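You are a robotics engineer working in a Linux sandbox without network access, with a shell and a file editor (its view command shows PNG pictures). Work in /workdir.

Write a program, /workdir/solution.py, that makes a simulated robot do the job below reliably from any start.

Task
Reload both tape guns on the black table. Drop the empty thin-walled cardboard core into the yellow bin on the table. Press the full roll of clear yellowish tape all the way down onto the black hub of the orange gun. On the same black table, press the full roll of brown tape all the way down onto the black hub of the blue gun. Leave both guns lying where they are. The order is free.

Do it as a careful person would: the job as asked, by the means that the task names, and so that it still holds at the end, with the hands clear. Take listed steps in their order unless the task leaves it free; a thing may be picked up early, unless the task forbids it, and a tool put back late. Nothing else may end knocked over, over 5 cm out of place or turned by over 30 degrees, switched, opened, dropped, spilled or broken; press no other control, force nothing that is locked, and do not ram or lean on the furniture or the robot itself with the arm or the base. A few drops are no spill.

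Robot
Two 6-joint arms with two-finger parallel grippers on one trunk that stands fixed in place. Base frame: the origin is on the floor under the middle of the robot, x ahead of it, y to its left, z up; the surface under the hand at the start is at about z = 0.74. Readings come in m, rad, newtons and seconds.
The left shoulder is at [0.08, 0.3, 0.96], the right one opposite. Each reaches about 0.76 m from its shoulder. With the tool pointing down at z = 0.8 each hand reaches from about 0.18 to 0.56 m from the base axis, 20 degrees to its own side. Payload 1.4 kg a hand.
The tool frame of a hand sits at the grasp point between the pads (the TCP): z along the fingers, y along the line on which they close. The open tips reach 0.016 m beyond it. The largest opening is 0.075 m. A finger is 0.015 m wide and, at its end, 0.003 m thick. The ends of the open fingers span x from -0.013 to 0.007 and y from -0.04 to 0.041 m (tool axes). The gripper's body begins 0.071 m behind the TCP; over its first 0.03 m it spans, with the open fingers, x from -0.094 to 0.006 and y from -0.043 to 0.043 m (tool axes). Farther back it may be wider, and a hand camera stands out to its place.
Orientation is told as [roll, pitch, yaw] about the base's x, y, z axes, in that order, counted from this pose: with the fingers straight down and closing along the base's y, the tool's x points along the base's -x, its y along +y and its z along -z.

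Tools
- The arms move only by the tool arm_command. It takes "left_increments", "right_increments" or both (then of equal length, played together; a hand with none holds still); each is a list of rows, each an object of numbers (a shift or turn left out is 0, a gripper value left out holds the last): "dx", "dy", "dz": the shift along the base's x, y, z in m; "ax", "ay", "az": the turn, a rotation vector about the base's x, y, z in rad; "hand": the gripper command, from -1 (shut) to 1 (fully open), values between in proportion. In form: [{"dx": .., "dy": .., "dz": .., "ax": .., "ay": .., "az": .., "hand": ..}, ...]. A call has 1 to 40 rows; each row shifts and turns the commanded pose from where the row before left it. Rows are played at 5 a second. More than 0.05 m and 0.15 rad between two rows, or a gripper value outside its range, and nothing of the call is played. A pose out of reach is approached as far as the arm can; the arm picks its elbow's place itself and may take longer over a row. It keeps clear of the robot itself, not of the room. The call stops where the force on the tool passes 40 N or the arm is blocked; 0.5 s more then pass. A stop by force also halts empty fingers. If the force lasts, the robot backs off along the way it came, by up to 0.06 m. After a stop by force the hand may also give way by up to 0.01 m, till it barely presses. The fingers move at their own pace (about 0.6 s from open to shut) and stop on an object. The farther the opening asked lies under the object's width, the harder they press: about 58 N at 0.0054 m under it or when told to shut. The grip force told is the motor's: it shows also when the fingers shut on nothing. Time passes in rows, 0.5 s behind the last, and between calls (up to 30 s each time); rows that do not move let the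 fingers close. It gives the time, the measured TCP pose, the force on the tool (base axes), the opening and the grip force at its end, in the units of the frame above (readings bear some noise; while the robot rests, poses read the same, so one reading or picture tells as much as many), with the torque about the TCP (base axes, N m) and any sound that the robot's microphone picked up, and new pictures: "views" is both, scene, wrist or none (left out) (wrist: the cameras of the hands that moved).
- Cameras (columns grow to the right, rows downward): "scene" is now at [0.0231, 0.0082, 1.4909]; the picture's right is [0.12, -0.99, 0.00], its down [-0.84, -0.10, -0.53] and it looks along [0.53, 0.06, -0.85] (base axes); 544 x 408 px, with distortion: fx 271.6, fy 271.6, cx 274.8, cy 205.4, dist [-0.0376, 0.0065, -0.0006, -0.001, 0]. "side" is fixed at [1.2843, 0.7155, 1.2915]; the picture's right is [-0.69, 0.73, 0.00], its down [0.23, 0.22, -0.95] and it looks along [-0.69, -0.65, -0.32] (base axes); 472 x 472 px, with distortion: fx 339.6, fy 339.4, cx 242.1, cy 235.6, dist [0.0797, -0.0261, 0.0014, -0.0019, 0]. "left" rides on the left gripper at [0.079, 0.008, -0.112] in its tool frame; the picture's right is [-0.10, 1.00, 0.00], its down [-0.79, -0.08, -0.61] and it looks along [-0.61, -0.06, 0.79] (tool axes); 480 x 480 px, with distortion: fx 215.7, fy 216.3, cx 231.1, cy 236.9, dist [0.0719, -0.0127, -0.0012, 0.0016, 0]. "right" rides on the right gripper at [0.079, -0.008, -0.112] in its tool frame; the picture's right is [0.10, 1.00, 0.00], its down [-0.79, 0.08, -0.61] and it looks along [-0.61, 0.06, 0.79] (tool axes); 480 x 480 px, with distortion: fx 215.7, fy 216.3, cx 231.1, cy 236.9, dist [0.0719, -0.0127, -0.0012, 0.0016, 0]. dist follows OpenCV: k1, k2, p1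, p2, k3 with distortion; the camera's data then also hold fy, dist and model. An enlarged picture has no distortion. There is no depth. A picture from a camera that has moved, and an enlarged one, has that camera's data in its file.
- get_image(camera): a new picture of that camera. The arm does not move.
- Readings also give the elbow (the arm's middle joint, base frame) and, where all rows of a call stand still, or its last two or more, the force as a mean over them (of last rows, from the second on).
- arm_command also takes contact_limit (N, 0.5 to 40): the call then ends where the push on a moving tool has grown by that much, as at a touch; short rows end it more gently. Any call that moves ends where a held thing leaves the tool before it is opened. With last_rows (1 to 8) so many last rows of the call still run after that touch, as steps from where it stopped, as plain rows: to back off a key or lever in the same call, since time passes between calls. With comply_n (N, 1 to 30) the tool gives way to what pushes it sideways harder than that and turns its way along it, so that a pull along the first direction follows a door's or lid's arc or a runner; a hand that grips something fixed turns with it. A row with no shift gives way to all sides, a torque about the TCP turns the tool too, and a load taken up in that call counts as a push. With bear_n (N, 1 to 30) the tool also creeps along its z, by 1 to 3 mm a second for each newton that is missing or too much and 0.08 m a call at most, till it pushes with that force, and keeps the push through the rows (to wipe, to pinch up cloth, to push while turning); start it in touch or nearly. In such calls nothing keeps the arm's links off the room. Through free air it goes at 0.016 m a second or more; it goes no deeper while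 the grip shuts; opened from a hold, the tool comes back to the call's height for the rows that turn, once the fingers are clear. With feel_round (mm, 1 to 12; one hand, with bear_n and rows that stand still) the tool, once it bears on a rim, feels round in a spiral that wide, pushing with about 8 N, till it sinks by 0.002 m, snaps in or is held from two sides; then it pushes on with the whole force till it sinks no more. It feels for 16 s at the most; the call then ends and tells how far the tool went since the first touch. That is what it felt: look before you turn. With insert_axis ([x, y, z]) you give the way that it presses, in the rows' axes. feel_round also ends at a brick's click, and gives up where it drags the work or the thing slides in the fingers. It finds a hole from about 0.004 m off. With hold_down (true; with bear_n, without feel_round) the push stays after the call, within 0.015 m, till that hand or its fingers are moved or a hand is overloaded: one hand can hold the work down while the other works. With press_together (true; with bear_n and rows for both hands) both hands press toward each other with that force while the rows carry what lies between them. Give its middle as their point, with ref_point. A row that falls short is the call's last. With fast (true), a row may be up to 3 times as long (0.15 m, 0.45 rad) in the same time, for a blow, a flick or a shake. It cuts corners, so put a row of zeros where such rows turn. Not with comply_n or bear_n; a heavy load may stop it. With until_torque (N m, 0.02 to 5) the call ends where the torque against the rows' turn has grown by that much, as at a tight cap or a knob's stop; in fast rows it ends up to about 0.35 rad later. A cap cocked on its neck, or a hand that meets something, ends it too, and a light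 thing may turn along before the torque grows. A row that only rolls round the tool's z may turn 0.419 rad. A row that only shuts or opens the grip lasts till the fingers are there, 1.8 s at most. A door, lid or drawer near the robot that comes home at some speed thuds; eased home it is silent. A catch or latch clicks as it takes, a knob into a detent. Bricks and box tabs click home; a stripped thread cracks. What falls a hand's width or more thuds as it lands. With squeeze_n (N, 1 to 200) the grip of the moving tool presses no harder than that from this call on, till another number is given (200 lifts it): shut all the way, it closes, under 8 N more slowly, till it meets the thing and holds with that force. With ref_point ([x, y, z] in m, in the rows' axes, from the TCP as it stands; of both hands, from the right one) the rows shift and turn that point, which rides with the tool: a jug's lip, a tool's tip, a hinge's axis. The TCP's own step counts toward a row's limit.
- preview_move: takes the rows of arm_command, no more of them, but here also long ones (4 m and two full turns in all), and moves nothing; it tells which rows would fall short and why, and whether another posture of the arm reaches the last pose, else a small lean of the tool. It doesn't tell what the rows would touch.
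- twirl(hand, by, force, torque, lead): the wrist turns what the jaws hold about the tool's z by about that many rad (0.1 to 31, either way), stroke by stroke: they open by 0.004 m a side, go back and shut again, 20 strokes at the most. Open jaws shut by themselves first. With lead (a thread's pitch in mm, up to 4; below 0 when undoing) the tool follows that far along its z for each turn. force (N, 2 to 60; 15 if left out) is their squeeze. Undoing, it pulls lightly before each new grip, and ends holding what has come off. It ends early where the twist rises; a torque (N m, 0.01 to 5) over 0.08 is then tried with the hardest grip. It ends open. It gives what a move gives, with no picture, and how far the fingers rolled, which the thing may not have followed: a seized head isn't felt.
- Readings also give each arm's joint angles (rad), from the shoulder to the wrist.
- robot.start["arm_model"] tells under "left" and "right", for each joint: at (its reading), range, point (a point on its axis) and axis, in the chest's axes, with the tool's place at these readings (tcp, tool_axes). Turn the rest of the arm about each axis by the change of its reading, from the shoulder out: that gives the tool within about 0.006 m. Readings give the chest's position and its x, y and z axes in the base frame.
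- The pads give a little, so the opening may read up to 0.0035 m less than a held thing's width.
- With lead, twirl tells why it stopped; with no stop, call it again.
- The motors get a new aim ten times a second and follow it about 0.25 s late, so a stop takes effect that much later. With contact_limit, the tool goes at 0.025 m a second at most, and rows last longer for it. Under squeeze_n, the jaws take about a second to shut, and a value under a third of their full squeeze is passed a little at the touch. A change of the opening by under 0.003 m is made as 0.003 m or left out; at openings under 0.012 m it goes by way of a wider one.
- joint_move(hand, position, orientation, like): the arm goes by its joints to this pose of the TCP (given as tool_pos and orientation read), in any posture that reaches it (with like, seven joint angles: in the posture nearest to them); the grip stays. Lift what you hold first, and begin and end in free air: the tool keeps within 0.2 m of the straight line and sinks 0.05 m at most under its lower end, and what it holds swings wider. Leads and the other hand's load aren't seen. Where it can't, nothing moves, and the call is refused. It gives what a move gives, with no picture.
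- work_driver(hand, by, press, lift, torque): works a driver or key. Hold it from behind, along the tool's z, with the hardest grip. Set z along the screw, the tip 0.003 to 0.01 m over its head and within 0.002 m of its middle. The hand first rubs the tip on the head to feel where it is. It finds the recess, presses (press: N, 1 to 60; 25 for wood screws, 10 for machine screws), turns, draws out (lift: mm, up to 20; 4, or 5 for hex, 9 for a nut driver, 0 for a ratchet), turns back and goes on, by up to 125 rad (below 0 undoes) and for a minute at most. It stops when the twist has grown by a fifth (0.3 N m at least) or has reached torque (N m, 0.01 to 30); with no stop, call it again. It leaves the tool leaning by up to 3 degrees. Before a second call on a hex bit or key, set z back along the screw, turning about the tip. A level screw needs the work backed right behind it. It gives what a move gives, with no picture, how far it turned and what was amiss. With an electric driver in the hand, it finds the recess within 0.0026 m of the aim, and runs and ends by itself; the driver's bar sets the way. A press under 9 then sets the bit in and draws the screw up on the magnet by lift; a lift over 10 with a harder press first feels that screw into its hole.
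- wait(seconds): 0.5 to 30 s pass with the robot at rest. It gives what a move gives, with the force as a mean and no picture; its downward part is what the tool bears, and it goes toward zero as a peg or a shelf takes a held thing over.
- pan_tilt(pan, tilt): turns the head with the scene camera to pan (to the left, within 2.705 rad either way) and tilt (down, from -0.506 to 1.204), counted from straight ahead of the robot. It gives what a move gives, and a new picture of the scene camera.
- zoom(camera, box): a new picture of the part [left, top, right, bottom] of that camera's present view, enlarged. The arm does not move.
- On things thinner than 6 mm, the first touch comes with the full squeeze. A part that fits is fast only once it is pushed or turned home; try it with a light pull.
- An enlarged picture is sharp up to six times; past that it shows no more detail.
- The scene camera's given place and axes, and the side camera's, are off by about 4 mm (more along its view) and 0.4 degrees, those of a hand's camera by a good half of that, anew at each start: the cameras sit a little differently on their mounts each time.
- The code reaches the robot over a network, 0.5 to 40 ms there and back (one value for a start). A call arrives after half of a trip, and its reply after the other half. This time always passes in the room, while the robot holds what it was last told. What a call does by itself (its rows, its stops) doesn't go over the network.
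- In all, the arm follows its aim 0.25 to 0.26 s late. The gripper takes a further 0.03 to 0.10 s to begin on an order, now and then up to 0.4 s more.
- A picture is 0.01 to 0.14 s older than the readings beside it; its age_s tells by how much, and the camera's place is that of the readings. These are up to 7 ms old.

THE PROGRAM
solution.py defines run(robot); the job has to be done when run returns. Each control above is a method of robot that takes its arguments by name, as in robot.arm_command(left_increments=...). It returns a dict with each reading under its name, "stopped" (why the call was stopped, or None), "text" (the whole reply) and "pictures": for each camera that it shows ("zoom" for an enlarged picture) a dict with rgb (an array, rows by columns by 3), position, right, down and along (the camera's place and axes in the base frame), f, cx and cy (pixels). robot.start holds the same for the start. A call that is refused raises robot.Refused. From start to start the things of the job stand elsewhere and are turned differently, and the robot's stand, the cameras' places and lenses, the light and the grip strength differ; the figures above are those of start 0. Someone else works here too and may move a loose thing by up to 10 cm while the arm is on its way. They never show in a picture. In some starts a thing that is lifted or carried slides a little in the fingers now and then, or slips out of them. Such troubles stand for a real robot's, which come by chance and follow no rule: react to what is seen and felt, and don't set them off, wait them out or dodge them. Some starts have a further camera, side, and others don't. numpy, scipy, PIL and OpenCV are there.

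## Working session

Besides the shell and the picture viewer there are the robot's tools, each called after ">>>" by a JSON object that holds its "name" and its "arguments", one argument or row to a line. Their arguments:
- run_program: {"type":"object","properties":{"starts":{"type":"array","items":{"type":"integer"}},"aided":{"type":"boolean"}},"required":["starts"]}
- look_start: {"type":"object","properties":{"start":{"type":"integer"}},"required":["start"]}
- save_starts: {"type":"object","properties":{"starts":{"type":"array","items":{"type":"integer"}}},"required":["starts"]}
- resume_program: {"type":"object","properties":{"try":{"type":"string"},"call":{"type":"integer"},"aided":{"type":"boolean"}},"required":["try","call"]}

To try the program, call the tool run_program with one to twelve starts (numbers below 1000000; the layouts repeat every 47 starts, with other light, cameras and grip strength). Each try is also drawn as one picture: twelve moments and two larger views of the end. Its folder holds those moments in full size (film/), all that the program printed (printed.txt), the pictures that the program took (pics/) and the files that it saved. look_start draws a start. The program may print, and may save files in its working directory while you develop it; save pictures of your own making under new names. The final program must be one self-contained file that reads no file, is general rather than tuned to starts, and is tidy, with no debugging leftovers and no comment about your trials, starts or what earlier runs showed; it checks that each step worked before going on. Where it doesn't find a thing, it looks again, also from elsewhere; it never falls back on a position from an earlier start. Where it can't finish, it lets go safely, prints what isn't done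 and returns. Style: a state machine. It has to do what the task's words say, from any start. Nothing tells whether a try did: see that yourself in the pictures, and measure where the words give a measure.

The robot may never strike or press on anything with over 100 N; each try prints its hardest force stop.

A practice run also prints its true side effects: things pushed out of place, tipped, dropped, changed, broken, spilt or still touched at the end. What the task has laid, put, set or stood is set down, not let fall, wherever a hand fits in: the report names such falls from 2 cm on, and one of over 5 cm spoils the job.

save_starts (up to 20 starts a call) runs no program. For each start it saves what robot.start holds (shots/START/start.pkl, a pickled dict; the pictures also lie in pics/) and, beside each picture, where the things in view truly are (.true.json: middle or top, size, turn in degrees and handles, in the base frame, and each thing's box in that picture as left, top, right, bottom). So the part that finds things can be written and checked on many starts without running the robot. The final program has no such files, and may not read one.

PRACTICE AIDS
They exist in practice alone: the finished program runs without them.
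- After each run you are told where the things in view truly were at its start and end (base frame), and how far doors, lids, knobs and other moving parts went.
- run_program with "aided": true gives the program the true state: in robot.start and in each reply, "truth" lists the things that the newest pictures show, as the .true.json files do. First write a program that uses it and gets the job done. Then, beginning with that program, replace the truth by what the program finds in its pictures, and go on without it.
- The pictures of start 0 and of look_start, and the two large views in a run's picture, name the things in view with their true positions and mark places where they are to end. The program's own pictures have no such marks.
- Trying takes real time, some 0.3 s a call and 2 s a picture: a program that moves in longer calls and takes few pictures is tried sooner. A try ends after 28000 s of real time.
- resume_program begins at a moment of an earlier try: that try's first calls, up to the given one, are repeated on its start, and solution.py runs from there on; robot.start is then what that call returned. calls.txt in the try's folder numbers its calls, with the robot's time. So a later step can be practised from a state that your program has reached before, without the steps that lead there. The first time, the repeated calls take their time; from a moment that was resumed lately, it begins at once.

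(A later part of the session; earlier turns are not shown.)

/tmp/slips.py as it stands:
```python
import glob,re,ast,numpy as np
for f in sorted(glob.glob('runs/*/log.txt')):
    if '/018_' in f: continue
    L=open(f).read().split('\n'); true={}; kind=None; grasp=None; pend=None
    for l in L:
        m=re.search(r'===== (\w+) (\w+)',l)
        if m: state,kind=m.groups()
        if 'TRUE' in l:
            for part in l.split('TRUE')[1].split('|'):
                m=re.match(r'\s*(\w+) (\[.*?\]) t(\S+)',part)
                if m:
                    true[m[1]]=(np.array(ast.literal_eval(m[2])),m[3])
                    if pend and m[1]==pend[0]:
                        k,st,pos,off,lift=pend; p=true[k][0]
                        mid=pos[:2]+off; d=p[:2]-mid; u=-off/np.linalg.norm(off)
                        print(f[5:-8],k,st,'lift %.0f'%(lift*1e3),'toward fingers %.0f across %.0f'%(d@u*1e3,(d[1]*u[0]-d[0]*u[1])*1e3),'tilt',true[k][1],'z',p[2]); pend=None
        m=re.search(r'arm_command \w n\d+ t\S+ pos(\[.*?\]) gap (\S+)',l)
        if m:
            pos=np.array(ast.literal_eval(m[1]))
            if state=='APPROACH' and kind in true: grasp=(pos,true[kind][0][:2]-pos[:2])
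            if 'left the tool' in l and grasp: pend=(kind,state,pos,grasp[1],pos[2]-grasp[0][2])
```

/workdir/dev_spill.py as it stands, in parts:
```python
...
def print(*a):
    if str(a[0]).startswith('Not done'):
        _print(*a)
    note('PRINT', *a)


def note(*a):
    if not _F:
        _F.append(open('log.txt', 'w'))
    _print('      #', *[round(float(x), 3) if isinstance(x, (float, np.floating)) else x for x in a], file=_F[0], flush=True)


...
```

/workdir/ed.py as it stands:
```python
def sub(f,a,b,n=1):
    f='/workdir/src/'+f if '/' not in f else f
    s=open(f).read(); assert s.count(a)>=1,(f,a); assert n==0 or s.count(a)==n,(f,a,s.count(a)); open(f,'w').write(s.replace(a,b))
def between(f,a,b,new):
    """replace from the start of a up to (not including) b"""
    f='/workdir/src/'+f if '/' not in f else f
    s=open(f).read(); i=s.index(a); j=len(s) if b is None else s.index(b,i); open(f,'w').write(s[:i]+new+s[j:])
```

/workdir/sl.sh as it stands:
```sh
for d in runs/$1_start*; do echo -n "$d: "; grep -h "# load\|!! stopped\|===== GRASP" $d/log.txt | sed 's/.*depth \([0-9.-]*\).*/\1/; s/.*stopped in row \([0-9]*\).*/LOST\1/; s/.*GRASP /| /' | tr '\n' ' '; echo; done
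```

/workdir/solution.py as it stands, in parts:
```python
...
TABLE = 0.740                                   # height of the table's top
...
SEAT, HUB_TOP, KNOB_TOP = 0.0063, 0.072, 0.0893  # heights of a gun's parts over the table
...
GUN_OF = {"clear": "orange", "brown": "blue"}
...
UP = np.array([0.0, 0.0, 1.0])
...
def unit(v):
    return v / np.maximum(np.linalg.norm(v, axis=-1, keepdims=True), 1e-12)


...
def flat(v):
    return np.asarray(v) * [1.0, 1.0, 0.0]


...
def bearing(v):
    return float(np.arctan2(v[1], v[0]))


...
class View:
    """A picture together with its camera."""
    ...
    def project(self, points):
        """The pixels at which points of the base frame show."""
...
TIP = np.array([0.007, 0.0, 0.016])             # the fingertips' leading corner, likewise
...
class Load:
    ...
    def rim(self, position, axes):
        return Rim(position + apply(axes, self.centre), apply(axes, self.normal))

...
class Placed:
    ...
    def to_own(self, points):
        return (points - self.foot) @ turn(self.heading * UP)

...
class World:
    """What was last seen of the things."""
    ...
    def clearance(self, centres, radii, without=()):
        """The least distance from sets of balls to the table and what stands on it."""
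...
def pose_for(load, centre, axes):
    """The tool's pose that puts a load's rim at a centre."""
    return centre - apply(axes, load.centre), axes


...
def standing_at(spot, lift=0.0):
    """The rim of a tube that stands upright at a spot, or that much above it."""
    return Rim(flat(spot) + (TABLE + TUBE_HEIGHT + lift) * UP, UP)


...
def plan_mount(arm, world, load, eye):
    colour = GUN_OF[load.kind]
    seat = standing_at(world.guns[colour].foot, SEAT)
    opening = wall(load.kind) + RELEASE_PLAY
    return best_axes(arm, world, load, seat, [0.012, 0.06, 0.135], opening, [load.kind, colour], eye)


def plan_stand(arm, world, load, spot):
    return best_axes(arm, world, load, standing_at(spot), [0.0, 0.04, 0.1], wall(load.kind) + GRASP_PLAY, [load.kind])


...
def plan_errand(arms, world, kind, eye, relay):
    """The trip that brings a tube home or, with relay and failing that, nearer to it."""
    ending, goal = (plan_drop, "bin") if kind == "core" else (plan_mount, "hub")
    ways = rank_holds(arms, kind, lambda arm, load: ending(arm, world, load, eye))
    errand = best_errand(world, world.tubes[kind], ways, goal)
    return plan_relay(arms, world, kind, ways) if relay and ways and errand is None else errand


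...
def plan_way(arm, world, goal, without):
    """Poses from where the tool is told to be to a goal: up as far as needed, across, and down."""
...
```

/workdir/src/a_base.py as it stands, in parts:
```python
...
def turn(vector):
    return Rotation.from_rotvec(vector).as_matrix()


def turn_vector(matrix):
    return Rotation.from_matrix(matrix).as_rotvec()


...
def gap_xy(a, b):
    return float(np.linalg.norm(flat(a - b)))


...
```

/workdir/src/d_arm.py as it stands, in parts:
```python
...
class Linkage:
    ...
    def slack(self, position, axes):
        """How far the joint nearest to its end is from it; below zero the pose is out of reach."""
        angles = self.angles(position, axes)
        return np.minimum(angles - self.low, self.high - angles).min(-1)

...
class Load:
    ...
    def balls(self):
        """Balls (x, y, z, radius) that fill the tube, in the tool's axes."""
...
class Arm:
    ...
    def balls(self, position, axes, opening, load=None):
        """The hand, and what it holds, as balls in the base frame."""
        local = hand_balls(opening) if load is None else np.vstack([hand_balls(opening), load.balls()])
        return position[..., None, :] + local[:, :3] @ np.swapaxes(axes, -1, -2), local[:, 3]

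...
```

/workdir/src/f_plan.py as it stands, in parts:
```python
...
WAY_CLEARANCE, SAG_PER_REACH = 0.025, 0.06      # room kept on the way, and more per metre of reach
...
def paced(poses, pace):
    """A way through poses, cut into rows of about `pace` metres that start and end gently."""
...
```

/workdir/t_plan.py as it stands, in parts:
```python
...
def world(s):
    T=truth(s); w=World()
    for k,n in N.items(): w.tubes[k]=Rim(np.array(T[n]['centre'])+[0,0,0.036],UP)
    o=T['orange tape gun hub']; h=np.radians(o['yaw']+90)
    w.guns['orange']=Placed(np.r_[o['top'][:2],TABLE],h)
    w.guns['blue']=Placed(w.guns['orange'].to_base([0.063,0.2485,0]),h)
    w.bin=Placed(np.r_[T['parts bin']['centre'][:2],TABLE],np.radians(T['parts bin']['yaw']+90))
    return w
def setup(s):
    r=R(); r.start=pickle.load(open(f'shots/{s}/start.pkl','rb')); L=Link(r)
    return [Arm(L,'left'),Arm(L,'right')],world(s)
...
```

```bash
cd /workdir
cp -r src src_v6; cp solution.py solution_v6.py.bak; cat t_plan.py; ls shots | wc -l; cat dev.py | head -40
python3 - <<'E'
import json,numpy as np,solution as S
from PIL import Image
from scipy.optimize import least_squares
j=json.load(open('runs/023_start306764/pics/100_scene.json')); j['rgb']=np.array(Image.open('runs/023_start306764/pics/100_scene.png').convert('RGB'))
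v=S.View(j)
for px in [(957,482),(1183,483),(1243,645),(877,642)]:
    p=(np.array(px)-[870,384])/0.8
    print(least_squares(lambda x:v.project(np.r_[x,0.74])-p,[0.5,0]).x.round(3))
E
```

```text
from solution import *
from dev import truth
from builtins import print
import pickle,time,sys
np.set_printoptions(suppress=True,linewidth=200,precision=3)
class R: pass
N={'core':'empty tape core','clear':'clear tape roll','brown':'brown tape stock roll'}
def world(s):
    T=truth(s); w=World()
    for k,n in N.items(): w.tubes[k]=Rim(np.array(T[n]['centre'])+[0,0,0.036],UP)
    o=T['orange tape gun hub']; h=np.radians(o['yaw']+90)
    w.guns['orange']=Placed(np.r_[o['top'][:2],TABLE],h)
    w.guns['blue']=Placed(w.guns['orange'].to_base([0.063,0.2485,0]),h)
    w.bin=Placed(np.r_[T['parts bin']['centre'][:2],TABLE],np.radians(T['parts bin']['yaw']+90))
    return w
def setup(s):
    r=R(); r.start=pickle.load(open(f'shots/{s}/start.pkl','rb')); L=Link(r)
    return [Arm(L,'left'),Arm(L,'right')],world(s)
if __name__=='__main__':
  for s in map(int,sys.argv[1:]):
    arms,w=setup(s)
    line='%2d'%s
    for k in N:
        t=time.time(); e=plan_errand(arms,w,k,np.array([0.023,0,1.49]),True)
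        if e is None: line+=' | %s NONE'%k; continue
        line+=' | %s %s p%2.0f s%+d c%.1f %s'%(k,e.arm.name[0],np.degrees(np.arctan2(-e.load.normal[0], -e.load.normal[2])),np.sign(e.load.centre[1]),e.cost,'' if e.spot is None else e.spot)
        if k=='core':
            c,(p,Q,sink)=plan_drop(e.arm,w,e.load,np.array([0.023,0,1.49])); del w.tubes['core']; line+=' pitch%.0f sink%.2f'%(np.degrees(np.arccos(-Q[2,2])),sink)
        else:
            seat=Rim(w.guns[GUN_OF[k]].foot+0.078*UP,UP); line+=' pr%.1f'%min(plan_press(a,w,k,seat)[0] for a in arms)
        line+=' %.0fs'%(time.time()-t) if time.time()-t>2 else ''
    print(line)
47
import numpy as np, cv2, json, pickle, glob
from scipy.spatial.transform import Rotation as Rot
from scipy.optimize import least_squares
from scipy.ndimage import map_coordinates, gaussian_filter1d
R0=np.diag([-1.,1,-1])
def rv(v): return Rot.from_rotvec(v).as_matrix()
def loadpic(f):
    f=f[:-4] if f.endswith('.png') else f
    d=json.load(open(f+'.json'))
    for k in ('position','right','down','along','dist'):
        if k in d: d[k]=np.array(d[k],float)
    d['rgb']=cv2.imread(f+'.png')[:,:,::-1].copy()
    return d
def truth(s):
    T={}
    for f in glob.glob(f'/workdir/shots/{s%47}/pics/*.true.json'):
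        for t in json.load(open(f))['things']: T[t['name']]=t
    return T
class Cam:
    def __init__(s,d):
        s.rgb=d['rgb']; s.p=np.array(d['position'],float); s.R=Rot.from_matrix(np.array([d['right'],d['down'],d['along']]).T).as_matrix()
        s.f=np.array([d['f'],d.get('fy',d['f'])]); s.c=np.array([d['cx'],d['cy']]); s.k=np.array(d.get('dist',np.zeros(5)),float)
    def proj(s,P,p=None,R=None):
        q=(np.asarray(P,float)-(s.p if p is None else p))@(s.R if R is None else R)
        x=q[...,0]/q[...,2];y=q[...,1]/q[...,2];r=x*x+y*y;k=s.k
        g=1+r*(k[0]+r*(k[1]+r*k[4]))
        return np.stack([x*g+2*k[2]*x*y+k[3]*(r+2*x*x),y*g+k[2]*(r+2*y*y)+2*k[3]*x*y],-1)*s.f+s.c
def circle(c,r,n=90):
    a=np.arange(n)*2*np.pi/n
    return np.asarray(c)+r*np.stack([np.cos(a),np.sin(a),0*a],1)
[1.004 0.708]
[ 0.992 -0.495]
[ 0.184 -0.495]
[0.192 0.695]
```

```bash
cd /workdir && cat > t_fall.py <<'E'
from t_plan import *
import solution as S
from multiprocessing import Pool
EYE=np.array([0.023,0,1.49])
def one(s):
    rng=np.random.default_rng(s)
    arms,w=setup(s); seen=[r.foot for r in w.tubes.values()]
    if hasattr(w,'remember'): w.remember(World())
    del w.tubes['core']; out=[]
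    for k in ('clear','brown'):
        e=plan_errand(arms,w,k,EYE,True); a=e.arm; rim=w.tubes[k]
        a.load=e.load; a.opening=0; a.told=pose_for(e.load,rim.centre+0.05*UP,e.axes)
        if e.goal=='hub':
            c,axes=plan_mount(a,w,e.load,EYE); goal=pose_for(e.load,standing_at(w.guns[GUN_OF[k]].foot,0.14).centre,axes)
        else:
            c,axes=plan_stand(a,w,e.load,e.spot); goal=pose_for(e.load,standing_at(e.spot,0.045).centre,axes)
        way=[a.told]+plan_way(a,w,goal,[k]); a.load=None
        mids=np.array([e.load.rim(*p).foot for p in way]); tips=np.array([p[0]+p[1]@TIP for p in way])
        off=[];hit=[]
        for i in range(3,len(way)):
            lift=mids[i,2]-TABLE; u=unit(flat(tips[i]-mids[i])); v=flat(mids[i]-mids[i-1])*5
            land=flat(mids[i])+1.6*max(lift-0.055,0)*u*rng.normal(1,.25,(60,1))+0.3*v+rng.normal(0,.025,(60,3))*[1,1,0]
            own=w.guns['orange'].to_own(land)
            o=(own[:,0]<-.30)|(own[:,0]>.49)|(own[:,1]<-.457)|(own[:,1]>.718)
            strip=flat(mids[i])+np.linspace(.25,1,6)[:,None]*(land-flat(mids[i]))[:,None]+(TABLE+.06)*UP
            h=w.clearance(strip,0.045,[k])<0
            off.append(o.mean()); hit.append((h&~o).mean())
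        out.append((s,k,e.goal,a.name[0],np.degrees(np.arctan2(-e.load.normal[0], -e.load.normal[2])),np.degrees(bearing(tips[0]-mids[0])),np.degrees(bearing(tips[-1]-mids[-1])),len(way),np.mean(off[:8]),np.mean(hit[:8]),np.mean(off),np.mean(hit),e.cost))
        if e.goal=='hub': w.tubes[k]=standing_at(w.guns[GUN_OF[k]].foot,SEAT)
    return out
if __name__=='__main__':
    with Pool(8) as p: R_=p.map(one,range(47))
    if len(sys.argv)>1:
        for r in R_: print(' || '.join('%d %s %s %s p%.0f d%4.0f>%4.0f n%d off%.2f hit%.2f'%(x[0],x[1][0],x[2][0],*x[3:10]) for x in r))
    for i,k in enumerate(('clear','brown')):
        print(k,'early off %.3f hit %.3f | whole off %.3f hit %.3f cost %.2f'%tuple(np.mean([r[i][8:] for r in R_],0)), 'relays',sum(r[i][2]!='hub' for r in R_))
E
nproc; time OMP_NUM_THREADS=1 python3 t_fall.py v
```

```text
2
0 c h r p25 d -93> -43 n18 off0.00 hit0.17 || 0 b h l p20 d 165>  95 n17 off0.00 hit0.04
1 c h r p25 d-113>-103 n19 off0.00 hit0.07 || 1 b h l p25 d  73>  83 n18 off0.00 hit0.00
2 c h r p25 d-103>-103 n17 off0.00 hit0.30 || 2 b h l p25 d 123>  83 n20 off0.00 hit0.00
3 c h r p25 d -93> -43 n18 off0.00 hit0.22 || 3 b h l p20 d  75>  95 n16 off0.00 hit0.01
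4 c h r p30 d-122>-102 n19 off0.01 hit0.04 || 4 b h l p25 d 103>  83 n16 off0.00 hit0.01
5 c h r p25 d-103>-103 n17 off0.00 hit0.25 || 5 b h l p25 d 123>  83 n19 off0.00 hit0.00
6 c h r p25 d-123>-103 n23 off0.34 hit0.00 || 6 b h l p25 d  83>  83 n15 off0.00 hit0.12
7 c h r p25 d-123>-103 n22 off0.11 hit0.00 || 7 b h l p25 d 103>  73 n16 off0.00 hit0.01
8 c h r p25 d -93>-103 n17 off0.00 hit0.25 || 8 b h l p25 d 133>  93 n20 off0.00 hit0.00
9 c h r p25 d-103>-103 n17 off0.00 hit0.33 || 9 b h l p20 d 105>  85 n17 off0.00 hit0.00
10 c h r p25 d-103>-103 n18 off0.00 hit0.15 || 10 b h l p25 d 123>  93 n17 off0.00 hit0.00
11 c h r p20 d  35>  65 n19 off0.00 hit0.74 || 11 b t l p40 d  98>  68 n9 off0.00 hit0.00
12 c h r p25 d-123>-103 n19 off0.00 hit0.03 || 12 b h l p25 d 103>  83 n17 off0.00 hit0.00
13 c h r p25 d-103>-103 n19 off0.01 hit0.08 || 13 b h l p20 d 105>  95 n16 off0.00 hit0.03
14 c h r p20 d  35>  65 n23 off0.00 hit0.37 || 14 b h r p55 d -83> -73 n14 off0.00 hit0.91
15 c h r p25 d -93>-103 n17 off0.00 hit0.27 || 15 b h l p25 d 103>  93 n15 off0.00 hit0.12
16 c h r p25 d-113>-103 n15 off0.00 hit0.46 || 16 b h l p25 d 103>  73 n18 off0.00 hit0.00
17 c h r p25 d-103>-103 n18 off0.00 hit0.21 || 17 b h l p25 d  63>  83 n17 off0.00 hit0.00
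18 c h r p25 d-123>-103 n22 off0.17 hit0.00 || 18 b h l p25 d  83>  83 n14 off0.00 hit0.30
19 c h r p25 d-123>-103 n21 off0.07 hit0.00 || 19 b h l p20 d  65>  85 n21 off0.00 hit0.00
20 c h r p25 d-103> -43 n23 off0.22 hit0.00 || 20 b h l p25 d 113>  93 n14 off0.00 hit0.27
21 c h r p25 d-103> -43 n21 off0.01 hit0.00 || 21 b h l p25 d  73>  93 n18 off0.00 hit0.00
22 c h r p25 d-113>-103 n20 off0.04 hit0.00 || 22 b h l p20 d 155>  85 n20 off0.00 hit0.00
23 c h r p25 d-113>-103 n18 off0.00 hit0.13 || 23 b h l p25 d 113>  83 n16 off0.00 hit0.02
24 c h r p25 d-103>-103 n19 off0.01 hit0.03 || 24 b h l p20 d 125>  95 n18 off0.00 hit0.00
25 c h r p25 d-123>-103 n19 off0.01 hit0.03 || 25 b h l p25 d  93>  83 n15 off0.00 hit0.10
26 c h r p20 d-125>-105 n18 off0.00 hit0.15 || 26 b h l p25 d  93>  73 n14 off0.00 hit0.22
27 c h r p25 d-123>-103 n18 off0.00 hit0.14 || 27 b h l p25 d 103>  73 n18 off0.01 hit0.00
28 c h r p25 d-113>-103 n18 off0.00 hit0.19 || 28 b h l p25 d  93>  83 n14 off0.00 hit0.21
29 c h r p25 d-123>-103 n21 off0.11 hit0.00 || 29 b h l p25 d 103>  83 n15 off0.00 hit0.10
30 c h r p25 d-113>-103 n19 off0.01 hit0.07 || 30 b h l p25 d 123>  83 n19 off0.00 hit0.00
31 c h r p25 d-103>-103 n18 off0.00 hit0.16 || 31 b h l p25 d 123>  93 n18 off0.00 hit0.00
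32 c h r p25 d-123>-103 n18 off0.00 hit0.14 || 32 b h l p25 d 113>  73 n17 off0.00 hit0.00
33 c h r p25 d -93>-103 n15 off0.00 hit0.46 || 33 b h l p25 d 103>  83 n13 off0.00 hit0.33
34 c h r p25 d-103>-103 n19 off0.02 hit0.01 || 34 b h l p25 d 133>  93 n21 off0.00 hit0.00
35 c h r p25 d-103> -43 n20 off0.00 hit0.00 || 35 b h l p25 d 123>  93 n15 off0.00 hit0.10
36 c h r p25 d-113>-103 n19 off0.00 hit0.05 || 36 b h l p25 d  83>  83 n16 off0.00 hit0.03
37 c h r p25 d -93> -43 n20 off0.01 hit0.00 || 37 b h l p25 d 123>  93 n14 off0.00 hit0.21
38 c h r p25 d -83> -43 n17 off0.00 hit0.32 || 38 b h l p25 d 123>  93 n14 off0.00 hit0.21
39 c h r p25 d-123>-103 n18 off0.00 hit0.13 || 39 b h l p25 d  93>  73 n16 off0.00 hit0.00
40 c h r p25 d-113>-103 n20 off0.02 hit0.00 || 40 b h l p25 d 113>  83 n16 off0.00 hit0.02
41 c h r p25 d -83> -43 n18 off0.01 hit0.21 || 41 b h l p25 d 143>  93 n20 off0.00 hit0.00
42 c h r p25 d-103>-103 n20 off0.07 hit0.00 || 42 b h l p25 d 113>  93 n15 off0.00 hit0.09
43 c h r p25 d-113>-103 n21 off0.06 hit0.00 || 43 b h l p25 d 113>  83 n15 off0.00 hit0.09
44 c h r p25 d-123>-103 n20 off0.02 hit0.00 || 44 b h l p25 d 113>  83 n21 off0.04 hit0.00
45 c h r p25 d-123>-103 n21 off0.09 hit0.00 || 45 b h l p25 d  93>  83 n14 off0.00 hit0.19
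46 c h r p25 d-123>-103 n23 off0.29 hit0.00 || 46 b h l p30 d 102>  72 n18 off0.00 hit0.00
clear early off 0.037 hit 0.131 | whole off 0.016 hit 0.542 cost 0.49 relays 0
brown early off 0.001 hit 0.080 | whole off 0.000 hit 0.373 cost 0.41 relays 1
real	0m37.201s
user	1m3.637s
sys	0m4.862s
```

```bash
cd /workdir && grep -n "def plan_way" -A24 src/f_plan.py | head -30; grep -n "def travel" -A8 src/g_job.py; grep -n "self.travel" src/g_job.py; cat ed.py; cat build.py
```

```text
212:def plan_way(arm, world, goal, without):
213-    """Poses from where the tool is told to be to a goal: up as far as needed, across, and down."""
214-    linkage, ends = arm.linkage, (arm.told, goal)
215-    wanted = WAY_CLEARANCE + SAG_PER_REACH * max(gap_xy(end[0], linkage.base) for end in ends)
216-    floor = TABLE if arm.load else max(end[0][2] for end in ends)
217-    here, there = (ladder(linkage, *end, floor) for end in ends)
218-    heights = grid(*(linkage.pose(steps)[0][:, 2] for steps in (here, there)))
219-    effort = 4 * heights.max(-1) + heights.sum(-1)
220-    best = None
221-    for i, j in sorted(np.ndindex(effort.shape), key=effort.__getitem__):
222-        path = linkage.pose(here[i] + np.linspace(0, 1, 40)[:, None] * (there[j] - here[i]))
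223-        clear = world.clearance(*arm.balls(*path, max(arm.gap, arm.opening), arm.load), without).min()
224-        if best is None or clear > best[0] + 0.002:
225-            best = clear, path
226-        if clear >= wanted:
227-            break
228-    if best[0] < 0.003:
229-        raise Setback(f"no free way for the {arm.name} arm")
230-    note('way', best[0] * 1000, 'z', ends[0][0][2], best[1][0][0, 2], best[1][0][:, 2].max(), best[1][0][-1, 2], goal[0][2])
231-    return paced([ends[0], *zip(*best[1]), goal], 0.028 if arm.load else 0.04)
232-
233-
234-def paced(poses, pace):
235-    """A way through poses, cut into rows of about `pace` metres that start and end gently."""
236-    positions = np.array([position for position, _ in poses])
74:    def travel(self, arm, goal, opening=None, without=()):
75-        """Move an arm to a pose by a way that is clear of the things."""
76-        arm.play(plan_way(arm, self.world, goal, without), opening, still=1)
77-        arm.lead = np.zeros(6)
78-        arm.learn(*goal)
79-
80-    def park(self):
81-        """Bring both hands to the sides, clear of the things and out of the head camera's view."""
82-        for arm in self.arms:
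84:                self.travel(arm, arm.rest, without=[self.kind])
197:        self.travel(arm, pose_for(load, rim.centre + HOVER * rim.normal, axes), wall(self.kind) + GRASP_PLAY)
229:        self.travel(arm, (position + sink * UP, axes), without=["core"])
254:        self.travel(arm, pose_for(arm.load, standing_at(hub, 0.14).centre, axes), without=[self.kind])
288:                self.travel(arm, goal, without=[self.kind])
303:        self.travel(arm, (rim.centre + offset + HOVER * UP, axes), OPEN)
def sub(f,a,b,n=1):
    f='/workdir/src/'+f if '/' not in f else f
    s=open(f).read(); assert s.count(a)>=1,(f,a); assert n==0 or s.count(a)==n,(f,a,s.count(a)); open(f,'w').write(s.replace(a,b))
def between(f,a,b,new):
    """replace from the start of a up to (not including) b"""
    f='/workdir/src/'+f if '/' not in f else f
    s=open(f).read(); i=s.index(a); j=len(s) if b is None else s.index(b,i); open(f,'w').write(s[:i]+new+s[j:])
import glob,sys,re
parts=[open(f).read().strip('\n') for f in sorted(glob.glob('/workdir/src/[a-y]_*.py'))]
s='\n\n\n'.join(parts)+'\n'
if len(sys.argv)>1: s+=open(sys.argv[1]).read()
else: s=''.join(l for l in s.splitlines(True) if not re.match(r'\s*note\(',l))
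open('/workdir/solution.py','w').write(s)
```

```bash
cd /workdir && cat > /tmp/e.py <<'E'
import sys; sys.path.insert(0,'/workdir')
from ed import *
between('f_plan.py','def plan_way(','    floor = TABLE if arm.load','''def low_stretch(arm, world, goal, wanted, without):
    """Poses by which a load goes toward a goal just over the table, for as far as that way is free."""
    position, axes = arm.told
    centres, radii = arm.balls(position, axes, arm.gap, arm.load)
    lift = max(TABLE + wanted + 0.005 - (centres[:, 2] - radii).min(), 0.0)
    shares = np.linspace(0, 1, 30)[:, None]
    positions = position + lift * UP + shares * flat(goal[0] - position)
    turns = turn(shares * turn_vector(goal[1] @ axes.T)) @ axes
    clear = world.clearance(*arm.balls(positions, turns, arm.gap, arm.load), without)
    free = np.minimum.accumulate((clear >= wanted) & (arm.linkage.slack(positions, turns) > 0.15))
    return list(zip(positions[free], turns[free]))


def plan_way(arm, world, goal, without):
    """Poses from where the tool is told to be to a goal: up as far as needed, across, and down.

    A full roll tumbles far if it falls from a height, so it goes up only where something is in its way.
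    """
    linkage, start = arm.linkage, [arm.told]
    wanted = WAY_CLEARANCE + SAG_PER_REACH * max(gap_xy(end[0], linkage.base) for end in (arm.told, goal))
    if arm.load and arm.load.kind != "core":
        start += low_stretch(arm, world, goal, wanted, without)
    ends = start[-1], goal
''')
sub('f_plan.py',"return paced([ends[0], *zip(*best[1]), goal]","return paced([*start, *zip(*best[1]), goal]")
sub('f_plan.py',"note('way', best[0] * 1000,","note('way', best[0] * 1000, 'low', gap_xy(start[0][0], start[-1][0]),")
E
python3 /tmp/e.py && python3 build.py && OMP_NUM_THREADS=1 python3 t_fall.py v | awk 'NR%4==3 || NR>47'
```

```text
2 c h r p25 d-103>-103 n17 off0.00 hit0.32 || 2 b h l p25 d 123>  83 n20 off0.00 hit0.01
6 c h r p25 d-123>-103 n22 off0.00 hit0.00 || 6 b h l p25 d  83>  83 n17 off0.00 hit0.01
10 c h r p25 d-103>-103 n18 off0.00 hit0.14 || 10 b h l p25 d 123>  93 n18 off0.00 hit0.00
14 c h r p20 d  35>  65 n23 off0.00 hit0.37 || 14 b h r p55 d -83> -73 n14 off0.00 hit0.91
18 c h r p25 d-123>-103 n22 off0.00 hit0.01 || 18 b h l p25 d  83>  83 n16 off0.00 hit0.10
22 c h r p25 d-113>-103 n20 off0.00 hit0.01 || 22 b h l p20 d 155>  85 n21 off0.00 hit0.02
26 c h r p20 d-125>-105 n19 off0.00 hit0.06 || 26 b h l p25 d  93>  73 n14 off0.00 hit0.22
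30 c h r p25 d-113>-103 n19 off0.00 hit0.05 || 30 b h l p25 d 123>  83 n19 off0.00 hit0.00
34 c h r p25 d-103>-103 n20 off0.00 hit0.00 || 34 b h l p25 d 133>  93 n22 off0.00 hit0.00
38 c h r p25 d -83> -43 n17 off0.00 hit0.32 || 38 b h l p25 d 123>  93 n15 off0.00 hit0.13
42 c h r p25 d-103>-103 n20 off0.00 hit0.01 || 42 b h l p25 d 113>  93 n15 off0.00 hit0.08
46 c h r p25 d-123>-103 n22 off0.01 hit0.00 || 46 b h l p30 d 102>  72 n18 off0.00 hit0.00
clear early off 0.003 hit 0.128 | whole off 0.001 hit 0.542 cost 0.49 relays 0
brown early off 0.000 hit 0.068 | whole off 0.000 hit 0.368 cost 0.41 relays 1
```

```bash
cd /workdir
python3 build.py dev_tail.py && python3 -c "import solution" && echo built
```

```text
built
```

>>> {"name": "run_program", "arguments": {
  "starts": [306764,321009,268778,9129],
  "aided": true
}}

```text
start 306764: the program ran to its end; ended at 249 s after 201 calls; force stops 0; side effects: none; picture: runs/024_start306764/film.png
truly, at the start (base frame, m): empty tape core middle [0.301, -0.068, 0.776], turned 95.0 degrees; parts bin middle [0.757, -0.369, 0.802], turned 18.0 degrees; clear tape roll middle [0.514, -0.348, 0.776], turned 155.0 degrees; orange tape gun hub top [0.497, -0.028, 0.746], turned -90.0 degrees; brown tape stock roll middle [0.453, 0.38, 0.776], turned -46.0 degrees; blue tape gun hub top [0.56, 0.22, 0.747], turned -90.0 degrees; first clear tape length middle [0.458, -0.333, 0.776], turned to -0.0 degrees (shut 0.0, open 140.0); second clear tape length middle [0.457, -0.355, 0.776], turned to -0.0 degrees (shut 0.0, open 140.0); blue gun brake knob middle [0.56, 0.22, 0.823], turned to 0.0 degrees (shut 0.0, open 180.0); orange gun wiper middle [0.496, -0.146, 0.782], turned to 0.0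 degrees (shut -20.0, open 50.0); blue gun hub middle [0.56, 0.22, 0.777], turned to -0.1 degrees (shut 0.0, open 360.0); blue gun hub spring middle [0.578, 0.251, 0.778], slid to -0.0 (shut 0.0, open 0.004); orange gun roller middle [0.561, -0.126, 0.782], turned to -0.0 degrees (shut 0.0, open 360.0); blue gun wiper middle [0.559, 0.102, 0.782], turned to -0.0 degrees (shut -20.0, open 50.0); orange gun tape guide middle [0.588, -0.108, 0.786], turned to -0.2 degrees (shut 0.0, open 38.0); orange gun brake knob middle [0.497, -0.028, 0.823], turned to 0.0 degrees (shut 0.0, open 180.0)
truly, at the end (base frame, m): empty tape core middle [0.775, -0.341, 0.78], turned 39.0 degrees; parts bin middle [0.757, -0.369, 0.802], turned 18.0 degrees; clear tape roll middle [0.497, -0.026, 0.782], turned 140.0 degrees; orange tape gun hub top [0.497, -0.026, 0.746], turned -91.0 degrees; brown tape stock roll middle [0.559, 0.215, 0.782], turned -63.0 degrees
truly, parts that move: first clear tape length turns from 0 (shut) to 140 (open) degrees: -0 at the start, -0.1 to -0 on the way, -0 at the end; second clear tape length turns from 0 (shut) to 140 (open) degrees: -0 at the start, -0.1 to -0 on the way, 0 at the end; blue gun brake knob turns from 0 (shut) to 180 (open) degrees: 0 at the start, 0 to 0 on the way, 0 at the end; orange gun wiper turns from -20 (shut) to 50 (open) degrees: 0 at the start, 0 to 0 on the way, 0 at the end; blue gun hub turns from 0 (shut) to 360 (open) degrees: -0.1 at the start, -5.4 to -0.1 on the way, -5 at the end; blue gun hub spring slides from 0 (shut) to 4 (open) mm: -0 at the start, -0 to 1.9 on the way, 1.6 at the end; orange gun roller turns from 0 (shut) to 360 (open) degrees: -0 at the start, -0 to -0 on the way, -0 at the end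; blue gun wiper turns from -20 (shut) to 50 (open) degrees: -0 at the start, -0 to -0 on the way, 0 at the end

start 321009: the program ran to its end; ended at 256 s after 194 calls; force stops 0; side effects: none; picture: runs/024_start321009/film.png
truly, at the start (base frame, m): empty tape core middle [0.289, -0.287, 0.776], turned 66.0 degrees; parts bin middle [0.727, -0.449, 0.802], turned 94.0 degrees; clear tape roll middle [0.493, -0.526, 0.776], turned -60.0 degrees; orange tape gun hub top [0.497, -0.178, 0.746], turned -90.0 degrees; brown tape stock roll middle [0.438, 0.311, 0.776], turned 138.0 degrees; blue tape gun hub top [0.56, 0.07, 0.747], turned -90.0 degrees; orange gun wiper middle [0.496, -0.296, 0.782], turned to 0.0 degrees (shut -20.0, open 50.0); orange gun brake knob middle [0.497, -0.178, 0.823], turned to 0.0 degrees (shut 0.0, open 180.0); orange gun hub middle [0.497, -0.179, 0.777], turned to -0.0 degrees (shut 0.0, open 360.0); orange gun roller middle [0.561, -0.276, 0.782], turned to -0.0 degrees (shut 0.0, open 360.0); clear tape end middle [0.462, -0.478, 0.776], turned to 0.0 degrees (shut 0.0, open 140.0); eighth clear tape length middle [0.482, -0.47, 0.776], turned to 0.0 degrees (shut 0.0, open 140.0); orange gun tape guide middle [0.588, -0.258, 0.786], turned to -0.2 degrees (shut 0.0, open 38.0); orange gun hub spring middle [0.515, -0.147, 0.778], slid to -0.0 (shut 0.0, open 0.004); seventh clear tape length middle [0.503, -0.469, 0.776], turned to 0.0 degrees (shut 0.0, open 140.0); orange tape gun middle [0.587, -0.216, 0.782], turned -90.0 degrees
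truly, at the end (base frame, m): empty tape core middle [0.735, -0.459, 0.78], turned 27.0 degrees; parts bin middle [0.727, -0.449, 0.802], turned 94.0 degrees; clear tape roll middle [0.496, -0.176, 0.782], turned -51.0 degrees; orange tape gun hub top [0.495, -0.177, 0.746], turned -90.0 degrees; brown tape stock roll middle [0.559, 0.067, 0.782], turned 112.0 degrees
truly, parts that move: orange gun wiper turns from -20 (shut) to 50 (open) degrees: 0 at the start, 0 to 0 on the way, -0 at the end; orange gun brake knob turns from 0 (shut) to 180 (open) degrees: 0 at the start, 0 to 0 on the way, 0 at the end; orange gun hub turns from 0 (shut) to 360 (open) degrees: -0 at the start, -6.4 to 2.6 on the way, -6.4 at the end; orange gun roller turns from 0 (shut) to 360 (open) degrees: -0 at the start, -0 to -0 on the way, -0 at the end; clear tape end turns from 0 (shut) to 140 (open) degrees: 0 at the start, 0 to 0 on the way, 0 at the end; eighth clear tape length turns from 0 (shut) to 140 (open) degrees: 0 at the start, 0 to 0 on the way, 0 at the end; orange gun tape guide turns from 0 (shut) to 38 (open) degrees: -0.2 at the start, -0.2 to -0.2 on the way, -0.2 at the end; orange gun hub spring slides from 0 (shut) to 4 (open) mm: -0 at the start, -0 to 2.5 on the way, 1.6 at the end

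start 268778: the program ran to its end; ended at 277 s after 227 calls; force stops 0; side effects: none; picture: runs/024_start268778/film.png
truly, at the start (base frame, m): empty tape core middle [0.319, -0.138, 0.776], turned 53.0 degrees; parts bin middle [0.725, -0.401, 0.802], turned 99.0 degrees; clear tape roll middle [0.423, -0.418, 0.776], turned 159.0 degrees; orange tape gun hub top [0.447, -0.128, 0.746], turned -90.0 degrees; brown tape stock roll middle [0.492, 0.367, 0.776], turned 175.0 degrees; blue tape gun hub top [0.51, 0.12, 0.747], turned -90.0 degrees; orange gun wiper middle [0.446, -0.246, 0.782], turned to 0.0 degrees (shut -20.0, open 50.0); first clear tape length middle [0.366, -0.407, 0.776], turned to -0.0 degrees (shut 0.0, open 140.0); orange gun roller middle [0.511, -0.226, 0.782], turned to -0.0 degrees (shut 0.0, open 360.0); second clear tape length middle [0.367, -0.429, 0.776], turned to -0.0 degrees (shut 0.0, open 140.0); orange gun brake knob middle [0.447, -0.128, 0.823], turned to 0.0 degrees (shut 0.0, open 180.0); orange gun tape guide middle [0.538, -0.208, 0.786], turned to -0.2 degrees (shut 0.0, open 38.0); orange gun hub middle [0.447, -0.129, 0.777], turned to -0.0 degrees (shut 0.0, open 360.0); blue gun brake knob middle [0.51, 0.12, 0.823], turned to 0.0 degrees (shut 0.0, open 180.0); blue gun hub spring middle [0.528, 0.151, 0.778], slid to -0.0 (shut 0.0, open 0.004); orange gun hub spring middle [0.465, -0.097, 0.778], slid to -0.0 (shut 0.0, open 0.004)
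truly, at the end (base frame, m): empty tape core middle [0.722, -0.406, 0.78], turned 5.0 degrees; parts bin middle [0.725, -0.401, 0.802], turned 99.0 degrees; clear tape roll middle [0.447, -0.128, 0.782], turned 173.0 degrees; orange tape gun hub top [0.446, -0.129, 0.746], turned -90.0 degrees; brown tape stock roll middle [0.51, 0.117, 0.782], turned 136.0 degrees; blue tape gun hub top [0.509, 0.117, 0.746], turned -89.0 degrees
truly, parts that move: orange gun wiper turns from -20 (shut) to 50 (open) degrees: 0 at the start, 0 to 0 on the way, 0 at the end; first clear tape length turns from 0 (shut) to 140 (open) degrees: -0 at the start, -0.1 to -0 on the way, -0 at the end; orange gun roller turns from 0 (shut) to 360 (open) degrees: -0 at the start, -0 to -0 on the way, -0 at the end; second clear tape length turns from 0 (shut) to 140 (open) degrees: -0 at the start, -0.1 to -0 on the way, 0 at the end; orange gun brake knob turns from 0 (shut) to 180 (open) degrees: 0 at the start, 0 to 0 on the way, 0 at the end; orange gun tape guide turns from 0 (shut) to 38 (open) degrees: -0.2 at the start, -0.2 to -0.2 on the way, -0.2 at the end; orange gun hub turns from 0 (shut) to 360 (open) degrees: -0 at the start, -4.1 to -0 on the way, -4.1 at the end; blue gun brake knob turns from 0 (shut) to 180 (open) degrees: 0 at the start, 0 to 0 on the way, 0 at the end

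start 9129: the program ran to its end; ended at 617 s after 446 calls; force stops 0; side effects: none; picture: runs/024_start9129/film.png
truly, at the start (base frame, m): empty tape core middle [0.34, -0.213, 0.776], turned -38.0 degrees; parts bin middle [0.558, -0.705, 0.802], turned -87.0 degrees; clear tape roll middle [0.243, -0.364, 0.776], turned 5.0 degrees; orange tape gun hub top [0.473, -0.23, 0.746], turned -135.0 degrees; brown tape stock roll middle [0.672, 0.178, 0.776], turned 43.0 degrees; blue tape gun hub top [0.693, -0.099, 0.747], turned -135.0 degrees; orange gun wiper middle [0.389, -0.313, 0.782], turned to 0.0 degrees (shut -20.0, open 50.0); orange gun brake knob middle [0.473, -0.23, 0.823], turned to 0.0 degrees (shut 0.0, open 180.0); orange gun roller middle [0.449, -0.344, 0.782], turned to -0.0 degrees (shut 0.0, open 360.0); orange gun tape guide middle [0.481, -0.351, 0.786], turned to -0.2 degrees (shut 0.0, open 38.0); orange gun hub middle [0.472, -0.23, 0.777], turned to -0.0 degrees (shut 0.0, open 360.0); first clear tape length middle [0.298, -0.349, 0.776], turned to -0.0 degrees (shut 0.0, open 140.0); second clear tape length middle [0.288, -0.329, 0.776], turned to -0.0 degrees (shut 0.0, open 140.0); orange gun hub spring middle [0.507, -0.221, 0.778], slid to -0.0 (shut 0.0, open 0.004); orange tape gun middle [0.51, -0.32, 0.782], turned -135.0 degrees; blue gun wiper middle [0.608, -0.182, 0.782], turned to -0.0 degrees (shut -20.0, open 50.0)
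truly, at the end (base frame, m): empty tape core middle [0.553, -0.723, 0.78], turned -140.0 degrees; parts bin middle [0.558, -0.705, 0.802], turned -87.0 degrees; clear tape roll middle [0.473, -0.23, 0.782], turned 44.0 degrees; orange tape gun hub top [0.473, -0.23, 0.746], turned -135.0 degrees; brown tape stock roll middle [0.684, -0.118, 0.782], turned 117.0 degrees; blue tape gun hub top [0.683, -0.117, 0.746], turned -128.0 degrees; orange gun wiper middle [0.388, -0.313, 0.782], turned to 0.0 degrees (shut -20.0, open 50.0)
truly, parts that move: orange gun wiper turns from -20 (shut) to 50 (open) degrees: 0 at the start, 0 to 0 on the way, 0 at the end; orange gun brake knob turns from 0 (shut) to 180 (open) degrees: 0 at the start, 0 to 0 on the way, 0 at the end; orange gun roller turns from 0 (shut) to 360 (open) degrees: -0 at the start, -0 to -0 on the way, -0 at the end; orange gun tape guide turns from 0 (shut) to 38 (open) degrees: -0.2 at the start, -0.2 to -0.2 on the way, -0.2 at the end; orange gun hub turns from 0 (shut) to 360 (open) degrees: -0 at the start, -1.6 to 0.2 on the way, -1.6 at the end; first clear tape length turns from 0 (shut) to 140 (open) degrees: -0 at the start, -0.1 to -0 on the way, -0 at the end; second clear tape length turns from 0 (shut) to 140 (open) degrees: -0 at the start, -0 to -0 on the way, 0 at the end; orange gun hub spring slides from 0 (shut) to 4 (open) mm: -0 at the start, -0 to 2.7 on the way, 1.6 at the end
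```

```bash
cd /workdir && sh sl.sh 024; python3 /tmp/slips.py | grep ^024; grep -h "# way" runs/024_*/log.txt | awk '$5>0 {printf "%s ", $5}'; echo; grep -n "=====\|PRINT\|errand\|Bhub" runs/024_start9129/log.txt | sed 's/ *# *//; s/=====//' | awk 'NR>22' | cut -c1-110 | grep -v "SURVEY\|CHOOSE\|RECOVER" | head -70
```

```text
runs/024_start268778: | core 19.033 18.983 | clear 5.497 | clear 23.187 23.581 | brown 21.937 20.45 
runs/024_start306764: | core 22.163 22.138 | clear 20.441 16.673 | brown LOST5 | brown 24.981 24.974 
runs/024_start321009: | core 20.224 20.379 | clear 25.757 14.391 | brown 22.853 20.761 
runs/024_start9129: | core 22.196 22.094 | clear 26.059 26.348 | brown 22.316 | brown | brown LOST6 | brown LOST5 | brown | brown | brown 
024_start306764 brown GRASP lift 64 toward fingers 8 across 1 tilt 0 z 0.776
024_start9129 brown ALIGN lift 122 toward fingers 5 across -13 tilt 0 z 0.776
024_start9129 brown ALIGN lift 139 toward fingers 26 across -12 tilt 0 z 0.776
0.007 0.061 0.149 0.092 0.04 0.024 0.102 0.108 0.034 0.042 
237: STAND brown
283:errand brown right pitch 60 side 1 yaw 30 cost 4.11 hub None
285: APPROACH brown
296: GRASP brown
305: ALIGN brown
356:PRINT Setback in ALIGN: the roll can't be lined up with the hub.
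365: STAND brown
410:errand brown right pitch 60 side 1 yaw 20 cost 4.266 hub None
412: APPROACH brown
428: GRASP brown
438: ALIGN brown
443:PRINT Setback in ALIGN: the right arm stopped: stopped in row 6 (right hand): the held thing left the tool
465:errand brown right pitch 60 side 1 yaw 30 cost 4.122 hub None
467: APPROACH brown
479: GRASP brown
488: ALIGN brown
493:PRINT Setback in ALIGN: the right arm stopped: stopped in row 5 (right hand): the held thing left the tool
515:errand brown right pitch 60 side 1 yaw -10 cost 4.3 hub None
517: APPROACH brown
528: GRASP brown
538: ALIGN brown
541:TRUE brown [0.669, -0.1, 0.88] t6 yNone | Bhub [0.721, -0.098, 0.766] tNone y-146.0
547:TRUE brown [0.698, -0.1, 0.908] t1 yNone | Bhub [0.729, -0.097, 0.767] tNone y-149.0
551:TRUE brown [0.696, -0.1, 0.882] t0 yNone | Bhub [0.726, -0.093, 0.746] tNone y-149.0
553:TRUE Bhub [0.726, -0.093, 0.747] tNone y-149.0
564:TRUE brown [0.698, -0.099, 0.861] t1 yNone | Bhub [0.725, -0.094, 0.746] tNone y-149.0
566:TRUE Bhub [0.725, -0.094, 0.747] tNone y-149.0
569:TRUE brown [0.695, -0.099, 0.857] t0 yNone | Bhub [0.721, -0.094, 0.746] tNone y-147.0
573: MOUNT brown
575:TRUE brown [0.692, -0.099, 0.85] t0 yNone | Bhub [0.719, -0.095, 0.746] tNone y-146.0
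590:PRINT Setback in MOUNT: the roll jams on top of the hub.
595:TRUE brown [0.688, -0.099, 0.85] t0 yNone | Bhub [0.715, -0.095, 0.746] tNone y-144.0
597:TRUE brown [0.681, -0.101, 0.856] t4 yNone | Bhub [0.706, -0.099, 0.746] tNone y-140.0
599: STAND brown
602:TRUE brown [0.631, 0.024, 0.796] t3 yNone | Bhub [0.705, -0.099, 0.747] tNone y-140.0
643:errand brown right pitch 55 side 1 yaw 10 cost 4.416 hub None
645: APPROACH brown
656: GRASP brown
665: ALIGN brown
668:TRUE brown [0.691, -0.089, 0.887] t4 yNone | Bhub [0.723, -0.118, 0.767] tNone y-143.0
674:TRUE brown [0.677, -0.117, 0.883] t2 yNone | Bhub [0.719, -0.115, 0.747] tNone y-143.0
678:TRUE brown [0.682, -0.11, 0.881] t1 yNone | Bhub [0.719, -0.115, 0.746] tNone y-143.0
686:TRUE brown [0.691, -0.096, 0.868] t2 yNone | Bhub [0.719, -0.115, 0.747] tNone y-142.0
688:TRUE Bhub [0.719, -0.115, 0.746] tNone y-142.0
699:TRUE brown [0.688, -0.098, 0.865] t1 yNone | Bhub [0.717, -0.115, 0.746] tNone y-141.0
703:TRUE brown [0.684, -0.1, 0.866] t0 yNone | Bhub [0.713, -0.116, 0.746] tNone y-140.0
717:PRINT Setback in ALIGN: the roll can't be lined up with the hub.
721:TRUE brown [0.682, -0.1, 0.866] t1 yNone | Bhub [0.71, -0.116, 0.746] tNone y-139.0
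723:TRUE brown [0.659, -0.106, 0.883] t4 yNone | Bhub [0.69, -0.118, 0.747] tNone y-130.0
725: STAND brown
767:errand brown right pitch 55 side 1 yaw 20 cost 4.203 hub None
769: APPROACH brown
780: GRASP brown
789: ALIGN brown
810: MOUNT brown
820:TRUE brown [0.695, -0.117, 0.837] t1 yNone | Bhub [0.693, -0.117, 0.746] tNone y-132.0
822:TRUE brown [0.696, -0.117, 0.837] t1 yNone | Bhub [0.695, -0.116, 0.746] tNone y-133.0
824:TRUE brown [0.697, -0.116, 0.837] t1 yNone | Bhub [0.696, -0.116, 0.746] tNone y-133.0
826:TRUE Bhub [0.697, -0.115, 0.746] tNone y-133.0
828:TRUE brown [0.691, -0.119, 0.815] t1 yNone | Bhub [0.691, -0.119, 0.746] tNone y-130.0
830:TRUE brown [0.69, -0.119, 0.803] t0 yNone | Bhub [0.69, -0.119, 0.746] tNone y-130.0
832:TRUE brown [0.69, -0.119, 0.791] t0 yNone | Bhub [0.69, -0.119, 0.746] tNone y-129.0
836:TRUE brown [0.69, -0.116, 0.791] t0 yNone | Bhub [0.69, -0.116, 0.746] tNone y-130.0
838:TRUE brown [0.689, -0.116, 0.79] t0 yNone | Bhub [0.689, -0.116, 0.746] tNone y-130.0
840:TRUE brown [0.684, -0.118, 0.782] t0 yNone | Bhub [0.683, -0.117, 0.746] tNone y-128.0
856: PRESS brown
```

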